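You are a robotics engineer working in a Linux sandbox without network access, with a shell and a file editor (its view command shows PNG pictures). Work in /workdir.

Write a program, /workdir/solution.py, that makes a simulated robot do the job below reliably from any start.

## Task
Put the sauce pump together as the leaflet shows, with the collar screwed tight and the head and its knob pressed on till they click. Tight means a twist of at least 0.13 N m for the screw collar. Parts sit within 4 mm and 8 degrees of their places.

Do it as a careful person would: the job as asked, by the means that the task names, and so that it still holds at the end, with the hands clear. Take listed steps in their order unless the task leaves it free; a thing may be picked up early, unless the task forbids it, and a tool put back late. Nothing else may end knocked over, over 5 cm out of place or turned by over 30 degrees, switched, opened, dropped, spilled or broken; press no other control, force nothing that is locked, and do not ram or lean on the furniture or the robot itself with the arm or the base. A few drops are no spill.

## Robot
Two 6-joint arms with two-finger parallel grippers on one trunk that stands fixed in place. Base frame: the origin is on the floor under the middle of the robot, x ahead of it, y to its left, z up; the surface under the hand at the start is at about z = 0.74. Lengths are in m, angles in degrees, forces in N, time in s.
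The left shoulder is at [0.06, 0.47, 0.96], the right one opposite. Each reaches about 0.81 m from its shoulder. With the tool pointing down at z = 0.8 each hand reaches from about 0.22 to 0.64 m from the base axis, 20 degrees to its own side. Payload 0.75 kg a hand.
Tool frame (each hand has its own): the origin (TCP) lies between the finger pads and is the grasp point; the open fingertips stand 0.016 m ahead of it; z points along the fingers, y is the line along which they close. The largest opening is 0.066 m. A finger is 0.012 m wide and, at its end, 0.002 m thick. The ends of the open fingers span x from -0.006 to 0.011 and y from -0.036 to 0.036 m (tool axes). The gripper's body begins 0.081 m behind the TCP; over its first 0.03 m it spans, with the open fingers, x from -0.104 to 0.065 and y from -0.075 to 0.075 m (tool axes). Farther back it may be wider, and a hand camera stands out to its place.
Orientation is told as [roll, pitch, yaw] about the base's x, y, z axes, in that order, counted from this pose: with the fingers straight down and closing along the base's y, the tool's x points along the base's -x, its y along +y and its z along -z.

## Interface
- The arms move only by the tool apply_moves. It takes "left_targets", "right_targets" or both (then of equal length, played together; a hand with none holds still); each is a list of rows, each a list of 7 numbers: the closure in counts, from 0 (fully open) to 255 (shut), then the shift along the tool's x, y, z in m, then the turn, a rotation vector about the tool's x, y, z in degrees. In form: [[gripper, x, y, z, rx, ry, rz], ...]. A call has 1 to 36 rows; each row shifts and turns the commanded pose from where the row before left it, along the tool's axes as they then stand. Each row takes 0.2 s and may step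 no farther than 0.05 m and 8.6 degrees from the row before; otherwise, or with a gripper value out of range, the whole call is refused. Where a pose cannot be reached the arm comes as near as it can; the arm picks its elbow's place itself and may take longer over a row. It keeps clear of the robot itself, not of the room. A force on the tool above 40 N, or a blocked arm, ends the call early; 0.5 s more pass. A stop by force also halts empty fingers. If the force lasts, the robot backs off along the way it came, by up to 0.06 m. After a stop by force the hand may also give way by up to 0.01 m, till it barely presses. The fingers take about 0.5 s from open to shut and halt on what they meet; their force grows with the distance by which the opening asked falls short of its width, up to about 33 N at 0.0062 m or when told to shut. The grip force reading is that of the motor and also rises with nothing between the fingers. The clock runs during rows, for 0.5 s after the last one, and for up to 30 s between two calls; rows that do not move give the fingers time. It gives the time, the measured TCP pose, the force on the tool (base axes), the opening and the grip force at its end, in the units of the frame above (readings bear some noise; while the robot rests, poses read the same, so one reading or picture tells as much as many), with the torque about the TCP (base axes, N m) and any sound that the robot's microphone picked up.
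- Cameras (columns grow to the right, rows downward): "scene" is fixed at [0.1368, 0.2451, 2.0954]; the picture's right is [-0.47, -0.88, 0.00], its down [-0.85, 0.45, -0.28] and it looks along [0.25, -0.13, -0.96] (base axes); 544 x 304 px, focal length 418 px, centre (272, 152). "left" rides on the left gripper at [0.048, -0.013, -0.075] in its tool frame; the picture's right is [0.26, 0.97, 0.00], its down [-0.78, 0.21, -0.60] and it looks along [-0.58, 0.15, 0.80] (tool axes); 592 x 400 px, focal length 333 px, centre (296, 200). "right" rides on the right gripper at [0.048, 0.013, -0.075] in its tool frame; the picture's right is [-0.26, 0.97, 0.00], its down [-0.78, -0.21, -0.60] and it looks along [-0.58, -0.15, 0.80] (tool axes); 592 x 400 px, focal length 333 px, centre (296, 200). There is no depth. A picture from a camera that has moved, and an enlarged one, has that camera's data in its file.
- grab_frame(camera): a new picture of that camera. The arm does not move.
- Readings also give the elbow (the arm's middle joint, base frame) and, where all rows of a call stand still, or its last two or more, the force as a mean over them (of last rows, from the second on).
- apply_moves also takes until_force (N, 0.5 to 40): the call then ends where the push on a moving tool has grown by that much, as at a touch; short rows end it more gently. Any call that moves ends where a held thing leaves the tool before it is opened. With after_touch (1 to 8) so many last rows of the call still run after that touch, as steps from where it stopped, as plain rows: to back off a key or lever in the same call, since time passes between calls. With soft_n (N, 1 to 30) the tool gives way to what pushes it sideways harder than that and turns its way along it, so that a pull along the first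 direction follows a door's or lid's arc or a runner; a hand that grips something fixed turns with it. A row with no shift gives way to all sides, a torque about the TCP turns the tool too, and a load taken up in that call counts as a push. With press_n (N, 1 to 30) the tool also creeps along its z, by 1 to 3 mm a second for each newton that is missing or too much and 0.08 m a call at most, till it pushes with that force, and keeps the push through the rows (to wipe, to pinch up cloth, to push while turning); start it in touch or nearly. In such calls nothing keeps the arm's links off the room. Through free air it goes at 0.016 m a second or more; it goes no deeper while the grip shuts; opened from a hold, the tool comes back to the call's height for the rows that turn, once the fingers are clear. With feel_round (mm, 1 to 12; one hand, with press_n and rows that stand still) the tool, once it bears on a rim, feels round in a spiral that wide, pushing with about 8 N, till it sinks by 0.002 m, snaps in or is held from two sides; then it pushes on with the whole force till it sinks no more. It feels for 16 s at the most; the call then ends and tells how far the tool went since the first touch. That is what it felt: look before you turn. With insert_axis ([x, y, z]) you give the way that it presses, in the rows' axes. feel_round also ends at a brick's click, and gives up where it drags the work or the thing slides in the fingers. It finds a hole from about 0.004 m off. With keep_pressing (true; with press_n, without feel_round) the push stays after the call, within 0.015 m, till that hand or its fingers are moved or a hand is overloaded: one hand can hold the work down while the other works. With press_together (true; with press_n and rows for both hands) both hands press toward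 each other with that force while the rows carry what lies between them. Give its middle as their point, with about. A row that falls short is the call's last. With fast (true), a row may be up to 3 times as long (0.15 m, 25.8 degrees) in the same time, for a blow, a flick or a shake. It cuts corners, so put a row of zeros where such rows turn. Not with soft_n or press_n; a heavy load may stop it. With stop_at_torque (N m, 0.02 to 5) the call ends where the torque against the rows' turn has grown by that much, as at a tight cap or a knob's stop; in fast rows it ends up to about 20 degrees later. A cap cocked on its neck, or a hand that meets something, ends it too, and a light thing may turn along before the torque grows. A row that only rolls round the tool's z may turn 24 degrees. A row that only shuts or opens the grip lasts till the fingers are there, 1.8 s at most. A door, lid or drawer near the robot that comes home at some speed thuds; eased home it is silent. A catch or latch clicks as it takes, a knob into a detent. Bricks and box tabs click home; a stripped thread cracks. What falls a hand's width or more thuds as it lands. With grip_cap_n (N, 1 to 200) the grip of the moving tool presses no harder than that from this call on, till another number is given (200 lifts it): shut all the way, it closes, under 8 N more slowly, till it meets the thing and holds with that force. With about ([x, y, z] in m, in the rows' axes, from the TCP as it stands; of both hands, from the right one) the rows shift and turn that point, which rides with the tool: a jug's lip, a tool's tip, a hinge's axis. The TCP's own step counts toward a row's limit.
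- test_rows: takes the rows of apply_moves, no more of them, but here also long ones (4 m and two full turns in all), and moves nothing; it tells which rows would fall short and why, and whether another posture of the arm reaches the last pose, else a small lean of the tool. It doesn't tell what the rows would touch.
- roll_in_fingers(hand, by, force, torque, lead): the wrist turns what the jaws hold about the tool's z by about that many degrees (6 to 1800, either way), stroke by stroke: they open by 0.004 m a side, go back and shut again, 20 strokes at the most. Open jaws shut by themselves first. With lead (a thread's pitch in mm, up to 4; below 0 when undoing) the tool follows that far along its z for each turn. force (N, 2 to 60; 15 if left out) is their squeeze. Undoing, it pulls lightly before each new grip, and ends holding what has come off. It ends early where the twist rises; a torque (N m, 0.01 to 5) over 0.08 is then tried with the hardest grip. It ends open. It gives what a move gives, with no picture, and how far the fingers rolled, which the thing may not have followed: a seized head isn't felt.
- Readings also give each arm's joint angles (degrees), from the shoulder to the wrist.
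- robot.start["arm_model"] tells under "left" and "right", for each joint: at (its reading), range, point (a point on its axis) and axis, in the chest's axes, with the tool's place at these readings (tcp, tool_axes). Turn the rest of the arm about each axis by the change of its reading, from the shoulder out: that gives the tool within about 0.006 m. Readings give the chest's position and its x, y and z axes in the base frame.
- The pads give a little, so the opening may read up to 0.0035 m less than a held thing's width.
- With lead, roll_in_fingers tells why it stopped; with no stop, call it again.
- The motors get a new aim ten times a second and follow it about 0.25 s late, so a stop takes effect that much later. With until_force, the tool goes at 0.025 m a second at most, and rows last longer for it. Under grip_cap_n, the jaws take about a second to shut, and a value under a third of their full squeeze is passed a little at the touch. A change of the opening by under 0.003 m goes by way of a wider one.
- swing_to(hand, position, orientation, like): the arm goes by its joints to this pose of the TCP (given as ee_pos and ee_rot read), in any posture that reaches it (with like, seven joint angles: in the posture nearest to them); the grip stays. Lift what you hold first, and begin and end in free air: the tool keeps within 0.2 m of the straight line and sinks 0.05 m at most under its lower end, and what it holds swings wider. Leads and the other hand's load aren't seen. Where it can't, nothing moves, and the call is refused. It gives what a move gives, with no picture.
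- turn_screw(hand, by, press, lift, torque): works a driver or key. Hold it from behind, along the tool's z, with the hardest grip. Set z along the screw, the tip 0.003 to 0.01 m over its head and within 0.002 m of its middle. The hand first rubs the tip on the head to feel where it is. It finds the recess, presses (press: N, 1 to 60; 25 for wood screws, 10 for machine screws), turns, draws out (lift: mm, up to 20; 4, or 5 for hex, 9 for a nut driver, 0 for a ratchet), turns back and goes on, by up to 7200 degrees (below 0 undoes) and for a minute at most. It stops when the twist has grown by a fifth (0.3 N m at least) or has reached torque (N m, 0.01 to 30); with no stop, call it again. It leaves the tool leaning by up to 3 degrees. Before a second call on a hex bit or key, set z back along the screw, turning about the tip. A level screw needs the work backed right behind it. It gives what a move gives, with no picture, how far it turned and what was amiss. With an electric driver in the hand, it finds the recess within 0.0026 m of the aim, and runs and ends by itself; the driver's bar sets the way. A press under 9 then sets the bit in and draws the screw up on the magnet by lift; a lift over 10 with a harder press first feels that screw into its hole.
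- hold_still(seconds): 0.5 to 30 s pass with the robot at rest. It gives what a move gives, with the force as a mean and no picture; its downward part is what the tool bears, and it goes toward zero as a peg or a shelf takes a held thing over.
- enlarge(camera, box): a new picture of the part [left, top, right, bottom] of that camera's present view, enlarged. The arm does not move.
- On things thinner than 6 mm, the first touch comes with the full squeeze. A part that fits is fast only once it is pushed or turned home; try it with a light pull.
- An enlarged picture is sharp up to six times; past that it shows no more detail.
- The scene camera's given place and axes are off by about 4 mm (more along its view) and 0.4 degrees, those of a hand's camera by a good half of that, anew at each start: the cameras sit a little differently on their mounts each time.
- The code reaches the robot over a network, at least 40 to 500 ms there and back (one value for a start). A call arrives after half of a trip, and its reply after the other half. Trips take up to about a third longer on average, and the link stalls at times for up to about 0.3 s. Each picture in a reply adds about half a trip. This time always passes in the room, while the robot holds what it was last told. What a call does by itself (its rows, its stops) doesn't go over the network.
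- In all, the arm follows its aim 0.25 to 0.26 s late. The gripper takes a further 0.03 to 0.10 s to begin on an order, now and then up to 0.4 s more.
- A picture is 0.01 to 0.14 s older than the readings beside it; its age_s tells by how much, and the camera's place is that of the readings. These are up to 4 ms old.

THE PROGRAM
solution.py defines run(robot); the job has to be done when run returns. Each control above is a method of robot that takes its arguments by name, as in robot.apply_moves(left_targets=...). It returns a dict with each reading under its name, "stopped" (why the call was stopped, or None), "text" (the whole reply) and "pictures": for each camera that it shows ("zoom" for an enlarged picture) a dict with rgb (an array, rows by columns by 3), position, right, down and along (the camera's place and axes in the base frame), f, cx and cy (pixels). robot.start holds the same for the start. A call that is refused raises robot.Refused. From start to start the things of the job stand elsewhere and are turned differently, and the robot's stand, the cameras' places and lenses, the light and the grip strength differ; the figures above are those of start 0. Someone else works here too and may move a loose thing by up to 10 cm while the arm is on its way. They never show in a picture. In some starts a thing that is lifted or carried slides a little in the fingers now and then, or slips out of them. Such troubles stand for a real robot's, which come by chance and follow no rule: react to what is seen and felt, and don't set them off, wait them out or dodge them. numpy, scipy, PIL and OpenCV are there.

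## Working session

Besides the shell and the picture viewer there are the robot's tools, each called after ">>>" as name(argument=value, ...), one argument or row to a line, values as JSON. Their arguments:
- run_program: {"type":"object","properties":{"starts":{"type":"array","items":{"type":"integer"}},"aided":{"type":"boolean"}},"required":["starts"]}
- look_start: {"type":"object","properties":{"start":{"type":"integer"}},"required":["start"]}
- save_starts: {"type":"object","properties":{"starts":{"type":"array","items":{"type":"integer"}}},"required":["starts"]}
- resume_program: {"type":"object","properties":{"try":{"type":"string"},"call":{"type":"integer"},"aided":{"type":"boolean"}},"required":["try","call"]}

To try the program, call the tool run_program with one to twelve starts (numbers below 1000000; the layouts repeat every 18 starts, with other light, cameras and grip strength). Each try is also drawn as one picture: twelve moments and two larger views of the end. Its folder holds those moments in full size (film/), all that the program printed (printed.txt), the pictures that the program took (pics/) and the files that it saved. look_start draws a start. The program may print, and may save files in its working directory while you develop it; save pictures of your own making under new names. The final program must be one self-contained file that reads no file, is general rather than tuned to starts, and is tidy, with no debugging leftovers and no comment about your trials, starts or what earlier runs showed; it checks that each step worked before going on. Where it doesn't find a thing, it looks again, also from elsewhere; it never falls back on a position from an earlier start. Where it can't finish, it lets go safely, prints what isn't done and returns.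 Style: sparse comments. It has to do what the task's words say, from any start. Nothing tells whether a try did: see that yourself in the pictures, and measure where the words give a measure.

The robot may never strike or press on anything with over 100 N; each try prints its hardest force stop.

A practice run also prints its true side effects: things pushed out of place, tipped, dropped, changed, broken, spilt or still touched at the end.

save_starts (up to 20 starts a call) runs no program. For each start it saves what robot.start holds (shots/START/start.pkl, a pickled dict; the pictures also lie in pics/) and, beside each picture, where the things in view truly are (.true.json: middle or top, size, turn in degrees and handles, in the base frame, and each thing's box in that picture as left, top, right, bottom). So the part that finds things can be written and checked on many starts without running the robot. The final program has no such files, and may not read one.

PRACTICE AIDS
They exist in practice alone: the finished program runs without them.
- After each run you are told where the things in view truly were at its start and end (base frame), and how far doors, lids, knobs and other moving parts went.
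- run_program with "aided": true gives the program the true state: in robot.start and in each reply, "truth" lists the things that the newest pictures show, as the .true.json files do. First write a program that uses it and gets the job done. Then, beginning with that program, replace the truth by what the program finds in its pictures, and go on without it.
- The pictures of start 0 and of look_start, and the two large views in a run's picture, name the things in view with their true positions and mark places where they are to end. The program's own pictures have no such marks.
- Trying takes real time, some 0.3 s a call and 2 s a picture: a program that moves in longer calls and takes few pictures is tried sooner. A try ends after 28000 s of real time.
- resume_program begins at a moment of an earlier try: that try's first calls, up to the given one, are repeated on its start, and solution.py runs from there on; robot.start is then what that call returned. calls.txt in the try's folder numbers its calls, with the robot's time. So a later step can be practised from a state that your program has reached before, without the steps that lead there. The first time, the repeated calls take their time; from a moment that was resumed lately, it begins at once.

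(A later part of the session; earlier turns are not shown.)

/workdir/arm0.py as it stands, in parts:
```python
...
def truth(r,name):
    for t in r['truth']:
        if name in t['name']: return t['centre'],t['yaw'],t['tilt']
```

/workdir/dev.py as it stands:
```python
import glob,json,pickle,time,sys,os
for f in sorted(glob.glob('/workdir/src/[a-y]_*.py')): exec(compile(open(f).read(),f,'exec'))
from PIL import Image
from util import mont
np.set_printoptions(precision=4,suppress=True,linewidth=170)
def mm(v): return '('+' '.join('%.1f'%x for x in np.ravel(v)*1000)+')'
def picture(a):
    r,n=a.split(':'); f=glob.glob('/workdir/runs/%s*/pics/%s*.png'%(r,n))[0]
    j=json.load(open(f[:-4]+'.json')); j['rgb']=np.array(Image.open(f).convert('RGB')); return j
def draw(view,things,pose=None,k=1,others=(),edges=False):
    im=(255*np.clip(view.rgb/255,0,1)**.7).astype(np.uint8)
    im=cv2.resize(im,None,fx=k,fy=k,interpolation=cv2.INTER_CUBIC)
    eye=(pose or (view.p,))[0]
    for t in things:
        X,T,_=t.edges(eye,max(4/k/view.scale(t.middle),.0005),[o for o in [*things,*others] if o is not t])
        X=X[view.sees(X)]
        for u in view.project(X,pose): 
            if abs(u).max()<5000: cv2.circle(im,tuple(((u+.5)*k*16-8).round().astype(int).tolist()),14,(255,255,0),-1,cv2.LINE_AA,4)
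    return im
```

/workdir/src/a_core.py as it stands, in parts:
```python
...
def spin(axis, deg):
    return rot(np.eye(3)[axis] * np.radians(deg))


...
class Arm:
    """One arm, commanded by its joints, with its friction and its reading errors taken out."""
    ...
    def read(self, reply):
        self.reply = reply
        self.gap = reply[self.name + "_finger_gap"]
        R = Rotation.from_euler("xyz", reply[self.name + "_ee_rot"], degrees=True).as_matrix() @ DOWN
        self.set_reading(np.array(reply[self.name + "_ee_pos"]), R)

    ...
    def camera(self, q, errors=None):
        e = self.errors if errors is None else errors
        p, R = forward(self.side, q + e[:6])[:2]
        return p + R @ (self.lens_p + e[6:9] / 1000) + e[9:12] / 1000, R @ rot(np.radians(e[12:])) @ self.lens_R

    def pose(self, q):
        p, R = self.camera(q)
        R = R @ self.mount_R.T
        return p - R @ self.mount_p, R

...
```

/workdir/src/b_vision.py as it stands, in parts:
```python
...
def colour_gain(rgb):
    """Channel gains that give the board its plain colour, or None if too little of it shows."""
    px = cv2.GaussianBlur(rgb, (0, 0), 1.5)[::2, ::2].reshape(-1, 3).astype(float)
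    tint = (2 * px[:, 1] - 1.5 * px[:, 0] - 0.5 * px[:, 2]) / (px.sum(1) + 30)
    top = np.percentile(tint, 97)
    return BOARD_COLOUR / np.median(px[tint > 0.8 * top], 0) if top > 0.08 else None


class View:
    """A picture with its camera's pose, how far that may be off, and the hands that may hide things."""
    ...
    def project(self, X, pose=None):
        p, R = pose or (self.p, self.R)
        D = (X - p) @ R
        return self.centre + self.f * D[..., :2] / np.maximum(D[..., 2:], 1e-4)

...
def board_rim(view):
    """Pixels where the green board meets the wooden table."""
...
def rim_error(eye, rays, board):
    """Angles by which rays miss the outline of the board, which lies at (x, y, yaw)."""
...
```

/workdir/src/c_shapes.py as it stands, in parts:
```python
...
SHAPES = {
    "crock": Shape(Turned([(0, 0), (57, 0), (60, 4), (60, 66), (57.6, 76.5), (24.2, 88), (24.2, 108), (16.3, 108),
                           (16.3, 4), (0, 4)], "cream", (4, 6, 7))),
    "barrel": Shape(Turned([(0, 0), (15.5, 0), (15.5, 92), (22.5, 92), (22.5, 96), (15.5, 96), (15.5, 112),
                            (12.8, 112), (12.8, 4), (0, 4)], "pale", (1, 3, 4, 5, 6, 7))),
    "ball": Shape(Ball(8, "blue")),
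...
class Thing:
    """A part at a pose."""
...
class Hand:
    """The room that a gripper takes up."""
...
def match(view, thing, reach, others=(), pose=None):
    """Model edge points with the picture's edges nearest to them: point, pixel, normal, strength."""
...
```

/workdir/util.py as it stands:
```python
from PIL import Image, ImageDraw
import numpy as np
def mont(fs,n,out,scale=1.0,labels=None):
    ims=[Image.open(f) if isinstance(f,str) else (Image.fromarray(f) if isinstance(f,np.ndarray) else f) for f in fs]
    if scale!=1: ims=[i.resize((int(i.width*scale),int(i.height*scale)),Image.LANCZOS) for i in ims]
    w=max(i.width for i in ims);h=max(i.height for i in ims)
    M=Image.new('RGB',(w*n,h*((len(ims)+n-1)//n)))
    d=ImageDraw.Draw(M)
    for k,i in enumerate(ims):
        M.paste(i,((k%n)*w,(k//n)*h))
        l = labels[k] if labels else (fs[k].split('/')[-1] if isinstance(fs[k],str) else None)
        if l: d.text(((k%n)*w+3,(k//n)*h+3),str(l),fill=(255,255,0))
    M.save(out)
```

View /workdir/pics/m1.png

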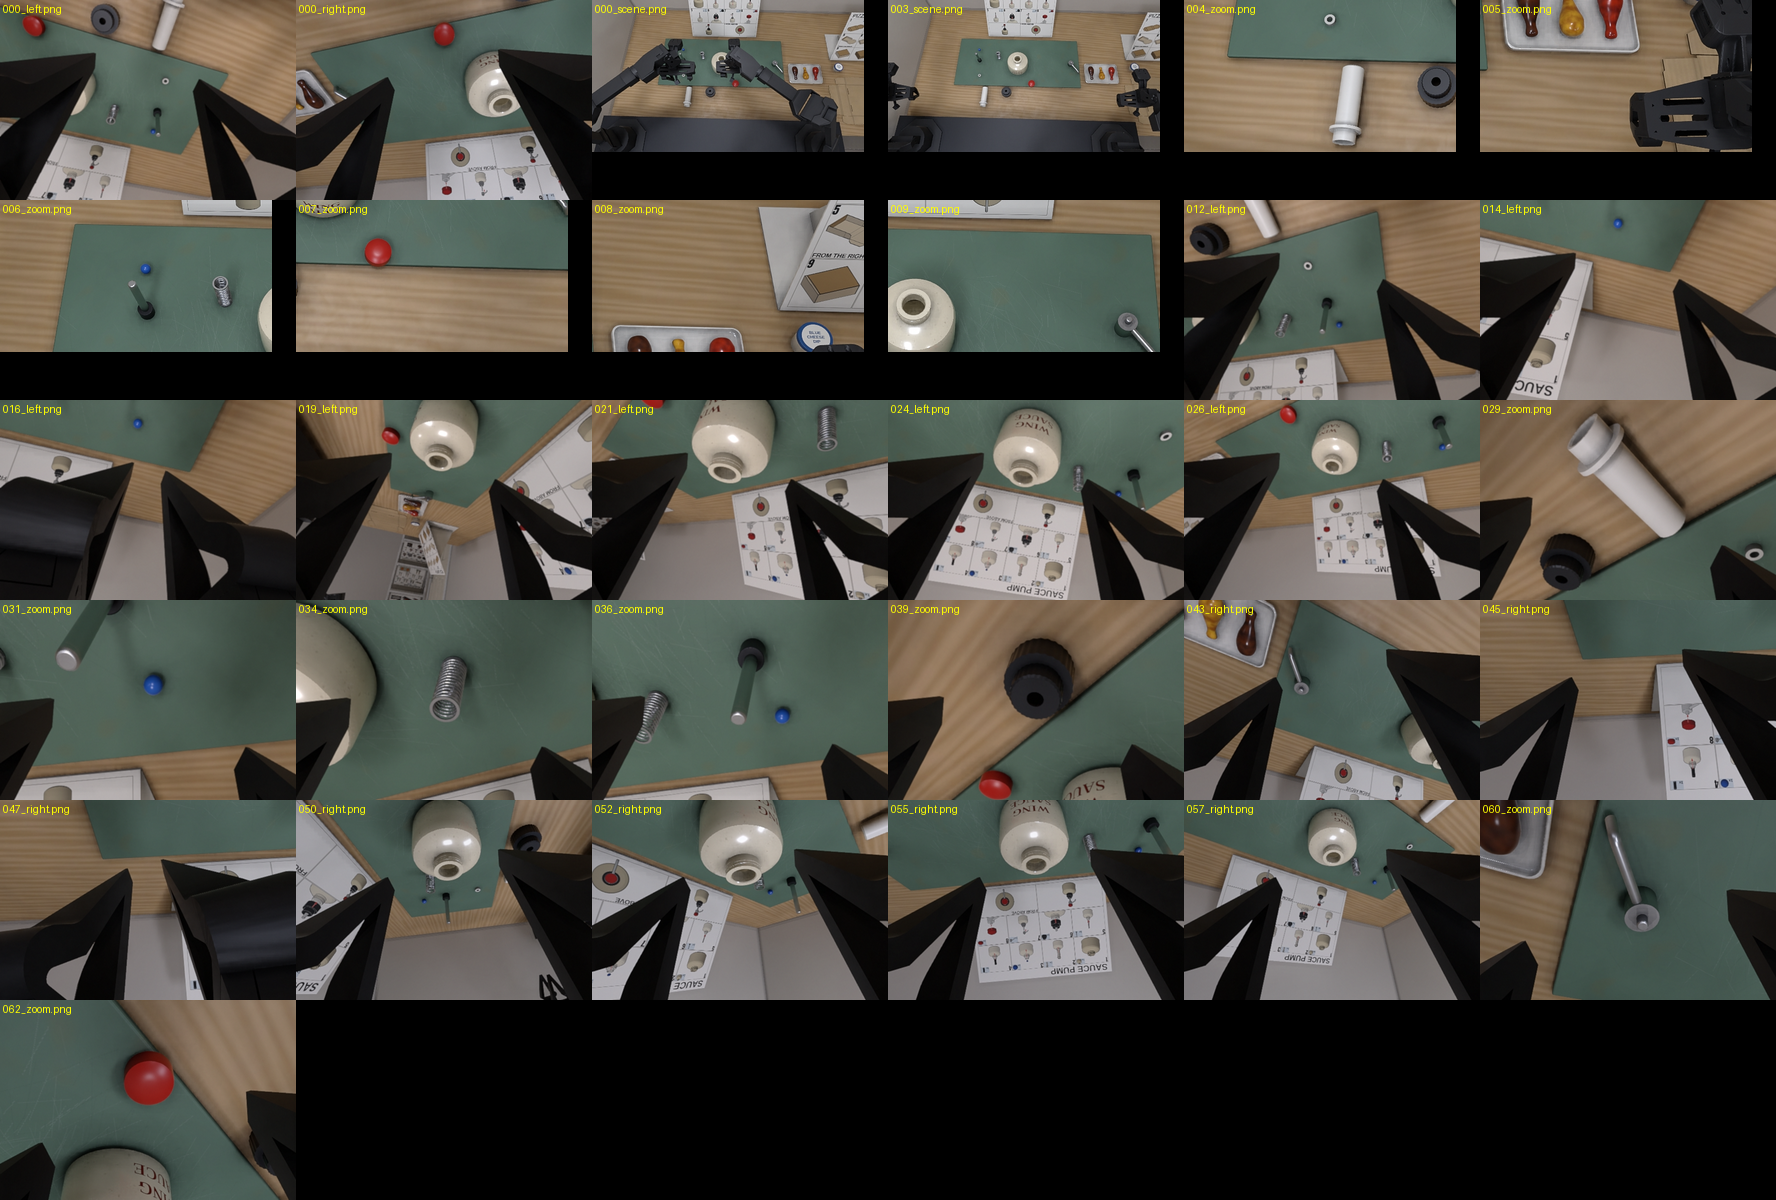

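>>> run_program(
  starts=[1,3,4,5,6,7,8,10,11,12,13,15],
  aided=true,
)

```text
start 1: the program ran to its end; ended at 72 s after 58 calls; force stops 0; side effects: none; picture: runs/026_start1/film.png
truly, at the start (base frame, m): pump barrel middle [0.64, 0.273, 0.806], turned 2.0 degrees; valve ball middle [0.406, 0.333, 0.758], turned 142.0 degrees; pump spring middle [0.478, 0.248, 0.78], turned 99.0 degrees; pump plunger middle [0.535, 0.35, 0.8], turned -90.0 degrees; screw collar middle [0.398, -0.173, 0.771], turned -141.0 degrees; pump head middle [0.541, -0.19, 0.768], turned -19.0 degrees; push knob middle [0.586, -0.058, 0.76], turned -31.0 degrees; sauce crock middle [0.505, 0.11, 0.804], turned -90.0 degrees; green prep board middle [0.535, 0.11, 0.749], turned -90.0 degrees
truly, at the end (base frame, m): pump barrel middle [0.64, 0.273, 0.806], turned 2.0 degrees; valve ball middle [0.406, 0.333, 0.758], turned 142.0 degrees; pump spring middle [0.478, 0.248, 0.78], turned 99.0 degrees; pump plunger middle [0.535, 0.35, 0.8], turned -90.0 degrees; screw collar middle [0.398, -0.173, 0.771], turned -141.0 degrees; pump head middle [0.541, -0.19, 0.768], turned -19.0 degrees; push knob middle [0.586, -0.058, 0.76], turned -31.0 degrees; yellow drumette middle [0.47, -0.399, 0.759], turned -2.0 degrees; red drumette middle [0.47, -0.462, 0.758], turned 176.0 degrees; oblong dish middle [0.47, -0.4, 0.746], turned 180.0 degrees; brown drumette middle [0.47, -0.338, 0.758], turned -176.0 degrees; dip tub middle [0.51, -0.6, 0.756], turned -90.0 degrees
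[ 0.5424  0.1029 -0.3337]
time 72.4 58

start 3: the program ran to its end; ended at 76 s after 55 calls; force stops 0; side effects: none; picture: runs/026_start3/film.png
truly, at the start (base frame, m): pump barrel middle [0.62, 0.329, 0.806], turned -96.0 degrees; valve ball middle [0.521, 0.215, 0.758], turned -108.0 degrees; pump spring middle [0.387, 0.225, 0.77], turned 2.0 degrees; pump plunger middle [0.585, 0.25, 0.8], turned -90.0 degrees; screw collar middle [0.439, -0.182, 0.771], turned -86.0 degrees; pump head middle [0.693, -0.06, 0.768], turned 148.0 degrees; push knob middle [0.51, -0.242, 0.76], turned -90.0 degrees; sauce crock middle [0.555, 0.01, 0.804], turned -90.0 degrees; green prep board middle [0.585, 0.01, 0.749], turned -90.0 degrees
truly, at the end (base frame, m): pump barrel middle [0.62, 0.329, 0.806], turned -96.0 degrees; pump spring middle [0.387, 0.225, 0.77], turned 2.0 degrees; pump plunger middle [0.585, 0.25, 0.8], turned -90.0 degrees; screw collar middle [0.439, -0.182, 0.771], turned -86.0 degrees; pump head middle [0.693, -0.06, 0.768], turned 148.0 degrees; push knob middle [0.51, -0.242, 0.76], turned -90.0 degrees; yellow drumette middle [0.52, -0.499, 0.759], turned -2.0 degrees; brown drumette middle [0.52, -0.438, 0.758], turned -176.0 degrees; oblong dish middle [0.52, -0.5, 0.746], turned 180.0 degrees; red drumette middle [0.52, -0.562, 0.758], turned 176.0 degrees
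[ 0.5811  0.0118  0.1681]
time 75.5 55

start 4: the program ran to its end; ended at 66 s after 52 calls; force stops 0; side effects: none; picture: runs/026_start4/film.png
truly, at the start (base frame, m): pump barrel middle [0.515, 0.283, 0.806], turned 50.0 degrees; valve ball middle [0.42, 0.13, 0.758], turned 9.0 degrees; pump spring middle [0.335, 0.234, 0.77], turned -115.0 degrees; pump plunger middle [0.535, 0.35, 0.8], turned -90.0 degrees; screw collar middle [0.415, -0.011, 0.771], turned 47.0 degrees; pump head middle [0.341, -0.103, 0.758], turned -7.0 degrees; push knob middle [0.409, -0.149, 0.76], turned 142.0 degrees; sauce crock middle [0.505, 0.11, 0.804], turned -90.0 degrees; green prep board middle [0.535, 0.11, 0.749], turned -90.0 degrees; brown drumette middle [0.47, -0.338, 0.758], turned -176.0 degrees; yellow drumette middle [0.47, -0.399, 0.759], turned -2.0 degrees; oblong dish middle [0.47, -0.4, 0.746], turned -180.0 degrees
truly, at the end (base frame, m): pump barrel middle [0.515, 0.283, 0.806], turned 50.0 degrees; pump spring middle [0.335, 0.234, 0.77], turned -115.0 degrees; pump plunger middle [0.535, 0.35, 0.8], turned -90.0 degrees; screw collar middle [0.415, -0.011, 0.771], turned 47.0 degrees; pump head middle [0.341, -0.103, 0.758], turned -7.0 degrees; push knob middle [0.409, -0.149, 0.76], turned 142.0 degrees; yellow drumette middle [0.47, -0.399, 0.759], turned -2.0 degrees; red drumette middle [0.47, -0.462, 0.758], turned 176.0 degrees; oblong dish middle [0.47, -0.4, 0.746], turned -180.0 degrees; brown drumette middle [0.47, -0.338, 0.758], turned -176.0 degrees; dip tub middle [0.51, -0.6, 0.756], turned -90.0 degrees
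[ 0.5463  0.0986 -0.0271]
time 66.3 52

start 5: the program ran to its end; ended at 81 s after 56 calls; force stops 0; side effects: none; picture: runs/026_start5/film.png
truly, at the start (base frame, m): pump barrel middle [0.411, 0.307, 0.806], turned 78.0 degrees; valve ball middle [0.376, 0.215, 0.758], turned 99.0 degrees; pump spring middle [0.466, -0.105, 0.78], turned 87.0 degrees; pump plunger middle [0.535, 0.25, 0.8], turned -90.0 degrees; screw collar middle [0.378, 0.007, 0.771], turned 119.0 degrees; pump head middle [0.411, -0.307, 0.768], turned 15.0 degrees; push knob middle [0.505, -0.319, 0.76], turned -109.0 degrees; sauce crock middle [0.505, 0.01, 0.804], turned -90.0 degrees; brown drumette middle [0.47, -0.438, 0.758], turned -176.0 degrees; green prep board middle [0.535, 0.01, 0.749], turned -90.0 degrees; yellow drumette middle [0.47, -0.499, 0.759], turned -2.0 degrees; oblong dish middle [0.47, -0.5, 0.746], turned 180.0 degrees
truly, at the end (base frame, m): pump barrel middle [0.411, 0.307, 0.806], turned 78.0 degrees; pump spring middle [0.466, -0.105, 0.78], turned 87.0 degrees; pump plunger middle [0.535, 0.25, 0.8], turned -90.0 degrees; screw collar middle [0.378, 0.007, 0.771], turned 119.0 degrees; pump head middle [0.411, -0.307, 0.768], turned 15.0 degrees; push knob middle [0.505, -0.319, 0.76], turned -109.0 degrees; yellow drumette middle [0.47, -0.499, 0.759], turned -2.0 degrees; brown drumette middle [0.47, -0.438, 0.758], turned -176.0 degrees; oblong dish middle [0.47, -0.5, 0.746], turned 180.0 degrees; red drumette middle [0.47, -0.562, 0.758], turned 176.0 degrees; dip tub middle [0.51, -0.7, 0.756], turned -90.0 degrees
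[ 0.5410  0.0128  0.2884]
time 81.2 56

start 6: the program ran to its end; ended at 81 s after 54 calls; force stops 0; side effects: none; picture: runs/026_start6/film.png
truly, at the start (base frame, m): pump barrel middle [0.469, 0.342, 0.806], turned -139.0 degrees; valve ball middle [0.48, 0.156, 0.758], turned 95.0 degrees; pump spring middle [0.361, 0.052, 0.77], turned -143.0 degrees; pump plunger middle [0.535, 0.25, 0.8], turned -90.0 degrees; screw collar middle [0.479, -0.313, 0.771], turned 22.0 degrees; pump head middle [0.343, -0.059, 0.761], turned -116.0 degrees; push knob middle [0.556, -0.113, 0.76], turned 78.0 degrees; sauce crock middle [0.505, 0.01, 0.804], turned -90.0 degrees; green prep board middle [0.535, 0.01, 0.749], turned -90.0 degrees; brown drumette middle [0.47, -0.438, 0.758], turned -176.0 degrees
truly, at the end (base frame, m): pump barrel middle [0.469, 0.342, 0.806], turned -139.0 degrees; valve ball middle [0.48, 0.156, 0.758], turned 95.0 degrees; pump spring middle [0.361, 0.052, 0.77], turned -143.0 degrees; pump plunger middle [0.535, 0.25, 0.8], turned -90.0 degrees; screw collar middle [0.479, -0.313, 0.771], turned 22.0 degrees; pump head middle [0.343, -0.059, 0.761], turned -116.0 degrees; push knob middle [0.556, -0.113, 0.76], turned 78.0 degrees; yellow drumette middle [0.47, -0.499, 0.759], turned -2.0 degrees; brown drumette middle [0.47, -0.438, 0.758], turned -176.0 degrees; oblong dish middle [0.47, -0.5, 0.746], turned 180.0 degrees; red drumette middle [0.47, -0.562, 0.758], turned 176.0 degrees; dip tub middle [0.51, -0.7, 0.756], turned -90.0 degrees
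[ 0.5205  0.0134 -0.2620]
time 81.2 54

start 7: the program ran to its end; ended at 75 s after 57 calls; force stops 0; side effects: none; picture: runs/026_start7/film.png
truly, at the start (base frame, m): pump barrel middle [0.61, 0.288, 0.806], turned -136.0 degrees; valve ball middle [0.385, 0.113, 0.758], turned 63.0 degrees; pump spring middle [0.643, 0.087, 0.78], turned -74.0 degrees; pump plunger middle [0.535, 0.35, 0.8], turned -90.0 degrees; screw collar middle [0.43, -0.194, 0.771], turned -177.0 degrees; pump head middle [0.382, -0.002, 0.768], turned -89.0 degrees; push knob middle [0.368, 0.231, 0.758], turned -135.0 degrees; sauce crock middle [0.505, 0.11, 0.804], turned -90.0 degrees; green prep board middle [0.535, 0.11, 0.749], turned -90.0 degrees
truly, at the end (base frame, m): pump barrel middle [0.61, 0.288, 0.806], turned -136.0 degrees; valve ball middle [0.385, 0.113, 0.758], turned 63.0 degrees; pump spring middle [0.643, 0.087, 0.78], turned -74.0 degrees; pump plunger middle [0.535, 0.35, 0.8], turned -90.0 degrees; screw collar middle [0.43, -0.194, 0.771], turned -177.0 degrees; pump head middle [0.382, -0.002, 0.768], turned -89.0 degrees; push knob middle [0.368, 0.231, 0.758], turned -135.0 degrees; yellow drumette middle [0.47, -0.399, 0.759], turned -2.0 degrees; red drumette middle [0.47, -0.462, 0.758], turned 176.0 degrees; oblong dish middle [0.47, -0.4, 0.746], turned 180.0 degrees; brown drumette middle [0.47, -0.338, 0.758], turned -176.0 degrees; dip tub middle [0.51, -0.6, 0.756], turned -90.0 degrees
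[ 0.5383  0.1029  0.1963]
time 74.9 57

start 8: the program ran to its end; ended at 71 s after 57 calls; force stops 0; side effects: none; picture: runs/026_start8/film.png
truly, at the start (base frame, m): pump barrel middle [0.396, -0.131, 0.806], turned 160.0 degrees; valve ball middle [0.534, 0.286, 0.758], turned 123.0 degrees; pump spring middle [0.383, -0.055, 0.78], turned -33.0 degrees; pump plunger middle [0.535, 0.25, 0.8], turned -90.0 degrees; screw collar middle [0.344, 0.021, 0.761], turned -169.0 degrees; pump head middle [0.499, -0.317, 0.768], turned 93.0 degrees; push knob middle [0.606, -0.042, 0.76], turned 75.0 degrees; sauce crock middle [0.505, 0.01, 0.804], turned -90.0 degrees; green prep board middle [0.535, 0.01, 0.749], turned -90.0 degrees
truly, at the end (base frame, m): pump barrel middle [0.396, -0.131, 0.806], turned 160.0 degrees; valve ball middle [0.534, 0.286, 0.758], turned 123.0 degrees; pump spring middle [0.383, -0.055, 0.78], turned -33.0 degrees; pump plunger middle [0.535, 0.25, 0.8], turned -90.0 degrees; screw collar middle [0.344, 0.021, 0.761], turned -169.0 degrees; pump head middle [0.499, -0.317, 0.768], turned 93.0 degrees; push knob middle [0.606, -0.042, 0.76], turned 75.0 degrees; yellow drumette middle [0.47, -0.499, 0.759], turned -2.0 degrees; brown drumette middle [0.47, -0.438, 0.758], turned -176.0 degrees; oblong dish middle [0.47, -0.5, 0.746], turned 180.0 degrees; red drumette middle [0.47, -0.562, 0.758], turned 176.0 degrees; dip tub middle [0.51, -0.7, 0.756], turned -90.0 degrees
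[ 0.5385  0.0148  0.0971]
time 70.9 57

start 10: the program ran to its end; ended at 74 s after 57 calls; force stops 0; side effects: none; picture: runs/026_start10/film.png
truly, at the start (base frame, m): pump barrel middle [0.368, 0.212, 0.759], turned -106.0 degrees; valve ball middle [0.448, 0.148, 0.758], turned 0.0 degrees; pump spring middle [0.403, 0.055, 0.77], turned 48.0 degrees; pump plunger middle [0.585, 0.25, 0.8], turned -90.0 degrees; screw collar middle [0.531, -0.15, 0.771], turned 104.0 degrees; pump head middle [0.574, -0.287, 0.768], turned 97.0 degrees; push knob middle [0.432, 0.0, 0.76], turned -69.0 degrees; sauce crock middle [0.555, 0.01, 0.804], turned -90.0 degrees; dip tub middle [0.56, -0.7, 0.756], turned -90.0 degrees; red drumette middle [0.52, -0.562, 0.758], turned 176.0 degrees; green prep board middle [0.585, 0.01, 0.749], turned -90.0 degrees; oblong dish middle [0.52, -0.5, 0.746], turned 180.0 degrees; brown drumette middle [0.52, -0.438, 0.758], turned -176.0 degrees
truly, at the end (base frame, m): pump barrel middle [0.368, 0.212, 0.759], turned -106.0 degrees; pump spring middle [0.403, 0.055, 0.77], turned 48.0 degrees; pump plunger middle [0.585, 0.25, 0.8], turned -90.0 degrees; screw collar middle [0.531, -0.15, 0.771], turned 104.0 degrees; pump head middle [0.574, -0.287, 0.768], turned 97.0 degrees; push knob middle [0.432, 0.0, 0.76], turned -69.0 degrees; yellow drumette middle [0.52, -0.499, 0.759], turned -2.0 degrees; brown drumette middle [0.52, -0.438, 0.758], turned -176.0 degrees; oblong dish middle [0.52, -0.5, 0.746], turned 180.0 degrees; red drumette middle [0.52, -0.562, 0.758], turned 176.0 degrees
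[ 0.5817  0.0155  0.2649]
time 74.1 57

start 11: the program ran to its end; ended at 69 s after 55 calls; force stops 0; side effects: none; picture: runs/026_start11/film.png
truly, at the start (base frame, m): pump barrel middle [0.611, 0.293, 0.806], turned -165.0 degrees; valve ball middle [0.557, 0.193, 0.758], turned -50.0 degrees; pump spring middle [0.346, 0.195, 0.77], turned -95.0 degrees; pump plunger middle [0.535, 0.25, 0.8], turned -90.0 degrees; screw collar middle [0.567, -0.241, 0.771], turned -22.0 degrees; pump head middle [0.414, -0.115, 0.768], turned -161.0 degrees; push knob middle [0.402, 0.039, 0.76], turned 18.0 degrees; sauce crock middle [0.505, 0.01, 0.804], turned -90.0 degrees; green prep board middle [0.535, 0.01, 0.749], turned -90.0 degrees
truly, at the end (base frame, m): pump barrel middle [0.611, 0.293, 0.806], turned -165.0 degrees; valve ball middle [0.557, 0.193, 0.758], turned -50.0 degrees; pump spring middle [0.346, 0.195, 0.77], turned -95.0 degrees; pump plunger middle [0.535, 0.25, 0.8], turned -90.0 degrees; screw collar middle [0.567, -0.241, 0.771], turned -22.0 degrees; pump head middle [0.414, -0.115, 0.768], turned -161.0 degrees; push knob middle [0.402, 0.039, 0.76], turned 18.0 degrees; yellow drumette middle [0.47, -0.499, 0.759], turned -2.0 degrees; brown drumette middle [0.47, -0.438, 0.758], turned -176.0 degrees; oblong dish middle [0.47, -0.5, 0.746], turned -180.0 degrees; red drumette middle [0.47, -0.562, 0.758], turned 176.0 degrees; dip tub middle [0.51, -0.7, 0.756], turned -90.0 degrees
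[ 0.5427  0.0114 -0.3224]
time 69.0 55

start 12: the program ran to its end; ended at 71 s after 56 calls; force stops 0; side effects: none; picture: runs/026_start12/film.png
truly, at the start (base frame, m): pump barrel middle [0.343, 0.118, 0.796], turned -9.0 degrees; valve ball middle [0.347, 0.246, 0.748], turned -23.0 degrees; pump spring middle [0.345, -0.011, 0.77], turned -125.0 degrees; pump plunger middle [0.535, 0.35, 0.8], turned -90.0 degrees; screw collar middle [0.564, -0.062, 0.771], turned -96.0 degrees; pump head middle [0.442, -0.246, 0.768], turned -16.0 degrees; push knob middle [0.611, 0.084, 0.76], turned 149.0 degrees; brown drumette middle [0.47, -0.338, 0.758], turned -176.0 degrees; sauce crock middle [0.505, 0.11, 0.804], turned -90.0 degrees; yellow drumette middle [0.47, -0.399, 0.759], turned -2.0 degrees; green prep board middle [0.535, 0.11, 0.749], turned -90.0 degrees; oblong dish middle [0.47, -0.4, 0.746], turned -180.0 degrees; red drumette middle [0.47, -0.462, 0.758], turned 176.0 degrees
truly, at the end (base frame, m): pump barrel middle [0.343, 0.118, 0.796], turned -9.0 degrees; pump spring middle [0.345, -0.011, 0.77], turned -125.0 degrees; pump plunger middle [0.535, 0.35, 0.8], turned -90.0 degrees; screw collar middle [0.564, -0.062, 0.771], turned -96.0 degrees; pump head middle [0.442, -0.246, 0.768], turned -16.0 degrees; push knob middle [0.611, 0.084, 0.76], turned 149.0 degrees; yellow drumette middle [0.47, -0.399, 0.759], turned -2.0 degrees; red drumette middle [0.47, -0.462, 0.758], turned 176.0 degrees; oblong dish middle [0.47, -0.4, 0.746], turned -180.0 degrees; brown drumette middle [0.47, -0.338, 0.758], turned -176.0 degrees; dip tub middle [0.51, -0.6, 0.756], turned -90.0 degrees
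[ 0.5324  0.1072  0.0975]
time 71.3 56

start 13: the program ran to its end; ended at 75 s after 56 calls; force stops 0; side effects: none; picture: runs/026_start13/film.png
truly, at the start (base frame, m): pump barrel middle [0.392, 0.192, 0.806], turned 83.0 degrees; valve ball middle [0.474, 0.284, 0.758], turned -37.0 degrees; pump spring middle [0.602, 0.302, 0.78], turned 38.0 degrees; pump plunger middle [0.535, 0.25, 0.8], turned -90.0 degrees; screw collar middle [0.477, 0.17, 0.771], turned 40.0 degrees; pump head middle [0.389, -0.045, 0.768], turned -141.0 degrees; push knob middle [0.562, -0.093, 0.76], turned 143.0 degrees; sauce crock middle [0.505, 0.01, 0.804], turned -90.0 degrees; green prep board middle [0.535, 0.01, 0.749], turned -90.0 degrees
truly, at the end (base frame, m): pump barrel middle [0.392, 0.192, 0.806], turned 83.0 degrees; pump spring middle [0.602, 0.302, 0.78], turned 38.0 degrees; pump plunger middle [0.535, 0.25, 0.8], turned -90.0 degrees; screw collar middle [0.477, 0.17, 0.771], turned 40.0 degrees; pump head middle [0.389, -0.045, 0.768], turned -141.0 degrees; push knob middle [0.562, -0.093, 0.76], turned 143.0 degrees; yellow drumette middle [0.47, -0.499, 0.759], turned -2.0 degrees; brown drumette middle [0.47, -0.438, 0.758], turned -176.0 degrees; oblong dish middle [0.47, -0.5, 0.746], turned -180.0 degrees; red drumette middle [0.47, -0.562, 0.758], turned 176.0 degrees; dip tub middle [0.51, -0.7, 0.756], turned -90.0 degrees
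[ 0.5383  0.0166  0.0838]
time 74.7 56

start 15: the program ran to its end; ended at 65 s after 54 calls; force stops 0; side effects: none; picture: runs/026_start15/film.png
truly, at the start (base frame, m): pump barrel middle [0.337, 0.149, 0.796], turned -31.0 degrees; valve ball middle [0.443, 0.146, 0.758], turned 30.0 degrees; pump spring middle [0.49, 0.162, 0.78], turned -105.0 degrees; pump plunger middle [0.535, 0.25, 0.8], turned -90.0 degrees; screw collar middle [0.565, -0.262, 0.771], turned 83.0 degrees; pump head middle [0.391, -0.24, 0.761], turned 76.0 degrees; push knob middle [0.479, -0.333, 0.76], turned -124.0 degrees; sauce crock middle [0.505, 0.01, 0.804], turned -90.0 degrees; green prep board middle [0.535, 0.01, 0.749], turned -90.0 degrees; brown drumette middle [0.47, -0.438, 0.758], turned -176.0 degrees; yellow drumette middle [0.47, -0.499, 0.759], turned -2.0 degrees; oblong dish middle [0.47, -0.5, 0.746], turned 180.0 degrees
truly, at the end (base frame, m): pump barrel middle [0.337, 0.149, 0.796], turned -31.0 degrees; pump spring middle [0.49, 0.162, 0.78], turned -105.0 degrees; pump plunger middle [0.535, 0.25, 0.8], turned -90.0 degrees; screw collar middle [0.565, -0.262, 0.771], turned 83.0 degrees; pump head middle [0.391, -0.24, 0.761], turned 76.0 degrees; push knob middle [0.479, -0.333, 0.76], turned -124.0 degrees; yellow drumette middle [0.47, -0.499, 0.759], turned -2.0 degrees; brown drumette middle [0.47, -0.438, 0.758], turned -176.0 degrees; oblong dish middle [0.47, -0.5, 0.746], turned 180.0 degrees; red drumette middle [0.47, -0.562, 0.758], turned 176.0 degrees; dip tub middle [0.51, -0.7, 0.756], turned -90.0 degrees
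[ 0.5301  0.0202  0.2339]
time 64.5 54
```

```bash
cd /workdir; ls -la --time-style=full-iso runs/026_*/printed.txt | cut -c30-; df -h . | tail -1
```

```text
026-12-21 17:46:09.790410516 +0000 runs/026_start1/printed.txt
026-12-21 17:45:45.835190017 +0000 runs/026_start10/printed.txt
026-12-21 17:45:40.340856347 +0000 runs/026_start11/printed.txt
026-12-21 17:45:17.458742165 +0000 runs/026_start12/printed.txt
026-12-21 17:45:16.813316636 +0000 runs/026_start13/printed.txt
026-12-21 17:45:07.523593740 +0000 runs/026_start15/printed.txt
026-12-21 17:45:14.937009654 +0000 runs/026_start3/printed.txt
026-12-21 17:45:35.765317289 +0000 runs/026_start4/printed.txt
026-12-21 17:45:47.915697119 +0000 runs/026_start5/printed.txt
026-12-21 17:46:11.139874498 +0000 runs/026_start6/printed.txt
026-12-21 17:46:08.060035871 +0000 runs/026_start7/printed.txt
026-12-21 17:46:09.404803535 +0000 runs/026_start8/printed.txt
/dev/vda        252G  1.8G   80G   3% /
```

```bash
cd /workdir && cat >> dev.py <<'E'
class Data:
    def __init__(s,d):
        s.dir=d; s.views=pickle.load(open(d+'/views.pkl','rb'))
        fs=sorted(f for f in glob.glob(d+'/pics/*.png') if '/000_' not in f); assert len(fs)==len(s.views),(len(fs),len(s.views))
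        for v,f in zip(s.views,fs): v['file']=f
        s.truth=s.views[0]['truth']
        for v in s.views[1:]:
            for k,t in v.get('truth',{}).items(): s.truth.setdefault(k,t)
        s.board=np.array(s.truth['board']['centre'][:2]+[0.])
        s.arms={}
        for n in ('left','right'):
            a=Arm.__new__(Arm)
            class Rb: start={n+'_finger_gap':.066,n+'_ee_rot':[0,0,0],n+'_ee_pos':[.35,0.2*(1 if n=='left' else -1),1.],'pictures':{n:s.pic(d+'/pics/000_%s.png'%n)}}
            s.arms[n]=Arm(Rb,n)
    def pic(s,f):
        j=json.load(open(f[:-4]+'.json')); j['rgb']=np.array(Image.open(f).convert('RGB')); return j
    def view(s,v):
        a=s.arms[v['arm']]; p=s.pic(v['file'])
        if a.gain is None: a.gain=colour_gain(p['rgb'])
        w=View(p,a.gain); w.q=v['q']; w.gap=v['gap']; w.p,w.R=a.camera(w.q); w.hands=[Hand(*a.pose(w.q),v['gap'],2)]; w.doubt=np.array([1,1,.8,.2,.2,.2]); w.truth=v['truth']
        return w
    def of(s,arm,tag): return [s.view(v) for v in s.views if v.get('arm')==arm and v['tag']==tag]
    def scene(s):
        p=s.pic(s.views[0]['file']); g=colour_gain(p['rgb']); rgb=cv2.resize(p['rgb'],None,fx=4,fy=4)
        for v in s.views:
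            if v['tag']=='tile':
                x,y=v['box']; t=s.pic(v['file']); rgb[4*y:4*y+304,4*x:4*x+544]=t['rgb']
        return View(dict(p,rgb=rgb,f=4*p['f'],cx=4*p['cx'],cy=4*p['cy']),g)
def true(t):
    n=t['name'].split()[-1]; h=SHAPES[n].height; R=spin(2,t['yaw']-(90 if n=='head' else 0)); c=np.array(t['centre'])
    return Thing(n,c-R@[.033*(n=='head'),0,t['size'][2]/2],R)
DIRS=sorted(glob.glob('/workdir/runs/02[56]_*'),key=lambda d:int(d.split('start')[-1]))
E
cat > src/d_calib.py <<'E'


# ---------------------------------------------------------------- calibration

ERROR_SIZES = np.array([3, 2, 2, 4, 3, 3, 4, 4, 4, 12, 12, 4, 0.3, 0.3, 0.3])


def soften(error, width):
    return np.sign(error) * width * np.sqrt(np.log1p((error / width) ** 2))


def calibrate(arm, views, board, crock=None):
    """Finds the arm's reading errors from the board's rim and the crock. Returns the typical miss in pixels."""
    rims = [view.rays(board_rim(view)) for view in views]
    x = np.append(arm.errors, [0, 0])

    def misses(x, marks):
        out = []
        for view, rays, mark in zip(views, rims, marks):
            eye, R = arm.camera(view.q, x[:15])
            out.append(view.f * rim_error(eye, rays @ R.T, board))
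            if mark:
                X, u, n, strength = mark
                out.append(((view.project(X + np.append(x[15:], 0) / 1000, (eye, R)) - u) * n).sum(1) * strength)
        return np.concatenate(out)

    marks = [None] * len(views)
    for width, reach in ((20, 0), (6, 0), (2, 0), (1, 0.003), (0.7, 0.0015)):
        if reach and crock:
            marks = [match(view, crock, reach, pose=arm.camera(view.q, x[:15])) for view in views]
        x = least_squares(lambda x: np.r_[0.6 * soften(misses(x, marks), width), x / np.append(ERROR_SIZES, [2, 2])],
                          x, method="lm", ftol=1e-4).x
    arm.errors = x[:15]
    for view in views:
        view.p, view.R = arm.camera(view.q)
    return np.percentile(abs(misses(x, marks)), 70)
E
cat > an11.py <<'E'
exec(open('dev.py').read())
out={}
for d in DIRS:
    D=Data(d)
    for n,a in D.arms.items():
        t=time.time(); V=D.of(n,'cal'); m=calibrate(a,V,D.board); out[d,n]=a.errors
        print(d[-7:],n,'%.2f %.1fs'%(m,time.time()-t),a.errors.round(1))
pickle.dump(out,open('cal_rim.pkl','wb'))
E
python3 an11.py
```

```text
_start0 left 0.20 1.3s [-0.3  0.2 -0.1 -0.2 -1.2 -2.1  6.7 -5.2 -4.5 -1.7  4.1  3.1 -0.2  0.   0. ]
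_start0 right 0.28 1.6s [ 1.1  0.4 -0.1 -5.2  0.8 -0.9  0.6  8.6 -3.1  8.5 -2.1  0.6  0.1  0.2 -0. ]
_start1 left 0.22 1.2s [ 1.   0.2 -0.5 -3.4 -1.   0.5  1.4 -3.5 -0.  -3.9  2.7  3.  -0.1 -0.2  0. ]
_start1 right 0.17 1.3s [-0.9 -0.3  0.   2.5 -0.3  0.7  3.6 -1.5  1.2 -0.2 -1.6  2.5  0.3  0.1  0. ]
_start2 left 0.18 1.7s [-1.7 -0.2  0.2  4.4  0.2 -0.1  5.3 -5.4 -3.5  2.7  5.7  4.1 -0.1  0.   0. ]
_start2 right 0.24 1.3s [ 0.   0.2 -0.4 -1.   0.  -3.1  0.9  3.3  0.8  0.  -0.2  1.4  0.4  0.1 -0. ]
_start3 left 0.17 1.4s [ 0.   0.1 -0.2 -0.6 -0.8  2.1 -0.6 -2.5  0.2 -1.3  2.9  0.7  0.3  0.  -0. ]
_start3 right 0.21 1.4s [-0.7 -0.2 -0.2  1.9 -0.5 -3.1  1.4  2.1 -2.9 -4.  -4.6  1.6  0.1  0.1 -0. ]
_start4 left 0.18 1.5s [ 1.   0.3 -0.3 -4.3 -0.1  1.4  3.5 -6.1 -0.8  3.3  1.9  3.2 -0.   0.1  0. ]
_start4 right 0.17 1.3s [-0.9 -0.1 -0.   2.4 -0.3  0.8  0.3 -0.2  1.1 -0.2 -2.7  1.8 -0.1 -0.1  0. ]
_start5 left 0.23 1.6s [-0.5  0.2 -0.3  0.5  1.7  0.7  0.2 -5.2  1.1  8.1  3.9  0.8 -0.  -0.2  0. ]
_start5 right 0.19 1.4s [ 0.  -0.4  0.1 -0.4  1.3 -3.2  3.9  2.7 -2.4  5.6 -3.6 -1.2 -0.3 -0.1 -0. ]
_start6 left 0.24 1.1s [-0.5  0.5 -0.8  0.7 -0.8  0.1  5.8 -2.9 -3.1 -4.   3.4  2.5 -0.1 -0.1  0. ]
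_start6 right 0.25 1.5s [ 1.5  0.8 -1.3 -6.3 -0.7  0.6 -3.8  6.5  1.2 -6.5  0.5  0.2  0.4  0.2 -0. ]
_start7 left 0.19 1.4s [-0.5 -0.7  0.8  2.2  1.3  0.1  2.9  1.7 -0.8  8.5  3.6  2.  -0.1 -0.1 -0. ]
_start7 right 0.22 1.3s [ 0.5  1.1 -0.4 -3.4 -0.7  0.8  2.1  9.  -5.2  2.6 -3.4  5.4  0.3 -0.1 -0. ]
_start8 left 0.19 1.6s [-0.8 -0.3  0.2  2.5 -2.   1.  -2.3 -4.8 -1.2 -6.6  5.4  2.6 -0.1 -0.1  0. ]
_start8 right 0.23 1.2s [-0.   0.3 -0.2 -0.9  1.4 -0.8  3.3  6.1  0.2  8.1 -1.8  3.   0.3 -0.2 -0. ]
_start9 left 0.16 1.3s [-0.4 -0.9  1.2  2.1 -0.1 -2.2  0.7  3.4  2.6  6.   1.4  4.3 -0.3  0.1  0. ]
_start9 right 0.14 1.0s [-0.  -0.6  1.1  0.1  0.  -4.5 -1.2  1.1 -2.5  1.7 -1.2  1.5 -0.   0.  -0.1]
start10 left 0.25 1.4s [ 0.8  0.6 -0.9 -3.5  0.3 -1.   0.1 -5.8  2.4  2.3  1.3  0.8  0.  -0.1  0. ]
start10 right 0.18 1.4s [-0.9 -0.5  0.5  2.7 -1.2 -5.6  1.5  4.5 -0.7 -3.3 -5.5  1.6 -0.  -0.1 -0.1]
start11 left 0.21 1.3s [-0.3  0.6 -0.8 -0.  -2.4 -2.   5.2 -4.5 -3.7 -8.   4.5  2.6 -0.1  0.2  0. ]
start11 right 0.22 1.3s [-0.4 -0.   0.1  0.6 -0.3 -1.3  1.9  4.1  1.4  1.4 -3.2  2.6  0.1 -0.1 -0. ]
start12 left 0.21 1.4s [-0.8 -0.2  0.1  2.3  0.4 -0.7  4.1 -0.9  1.7  2.4  1.8  2.8  0.1 -0.3  0. ]
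start12 right 0.20 1.5s [-1.8  0.1  0.2  5.  -0.  -3.6  1.8  5.3 -4.5  2.  -7.1  4.9  0.2 -0.1 -0.1]
start13 left 0.18 1.5s [-1.3 -0.2 -0.1  3.9  1.   1.2  3.6 -1.6 -2.6  3.2  4.5  1.6  0.  -0.1 -0. ]
start13 right 0.31 1.4s [ 0.7  0.7 -0.7 -3.6  0.5 -5.9  2.5  9.1 -0.6  6.1 -5.2  1.1  0.1 -0.1 -0.1]
start15 left 0.19 1.3s [-0.2  0.5 -0.5 -0.6  0.7  1.9  3.1 -7.7 -1.5  5.3  5.3  4.2 -0.1 -0.1  0. ]
start15 right 0.20 1.4s [-0.3  0.2 -0.1  0.1 -0.9 -3.   0.3  4.2  0.5 -1.2 -2.1  4.   0.  -0.1 -0. ]
```

```bash
cd /workdir && cat > an12.py <<'E'
exec(open('dev.py').read())
CAL=pickle.load(open('cal_rim.pkl','rb')); ims=[]
for d in DIRS[:3]:
    D=Data(d); c=true(D.truth['crock'])
    for n,a in D.arms.items():
        a.errors=CAL[d,n]
        for v in D.of(n,'cal')[3:5]:
            u=v.project(c.middle).astype(int); im=draw(v,[c],k=2); im=cv2.copyMakeBorder(im,300,300,300,300,0)
            ims.append(im[2*u[1]+300-170:2*u[1]+300+220,2*u[0]+300-215:2*u[0]+300+215])
mont(ims,4,'pics/m1.png')
E
python3 an12.py
```

```text
(no output)
```

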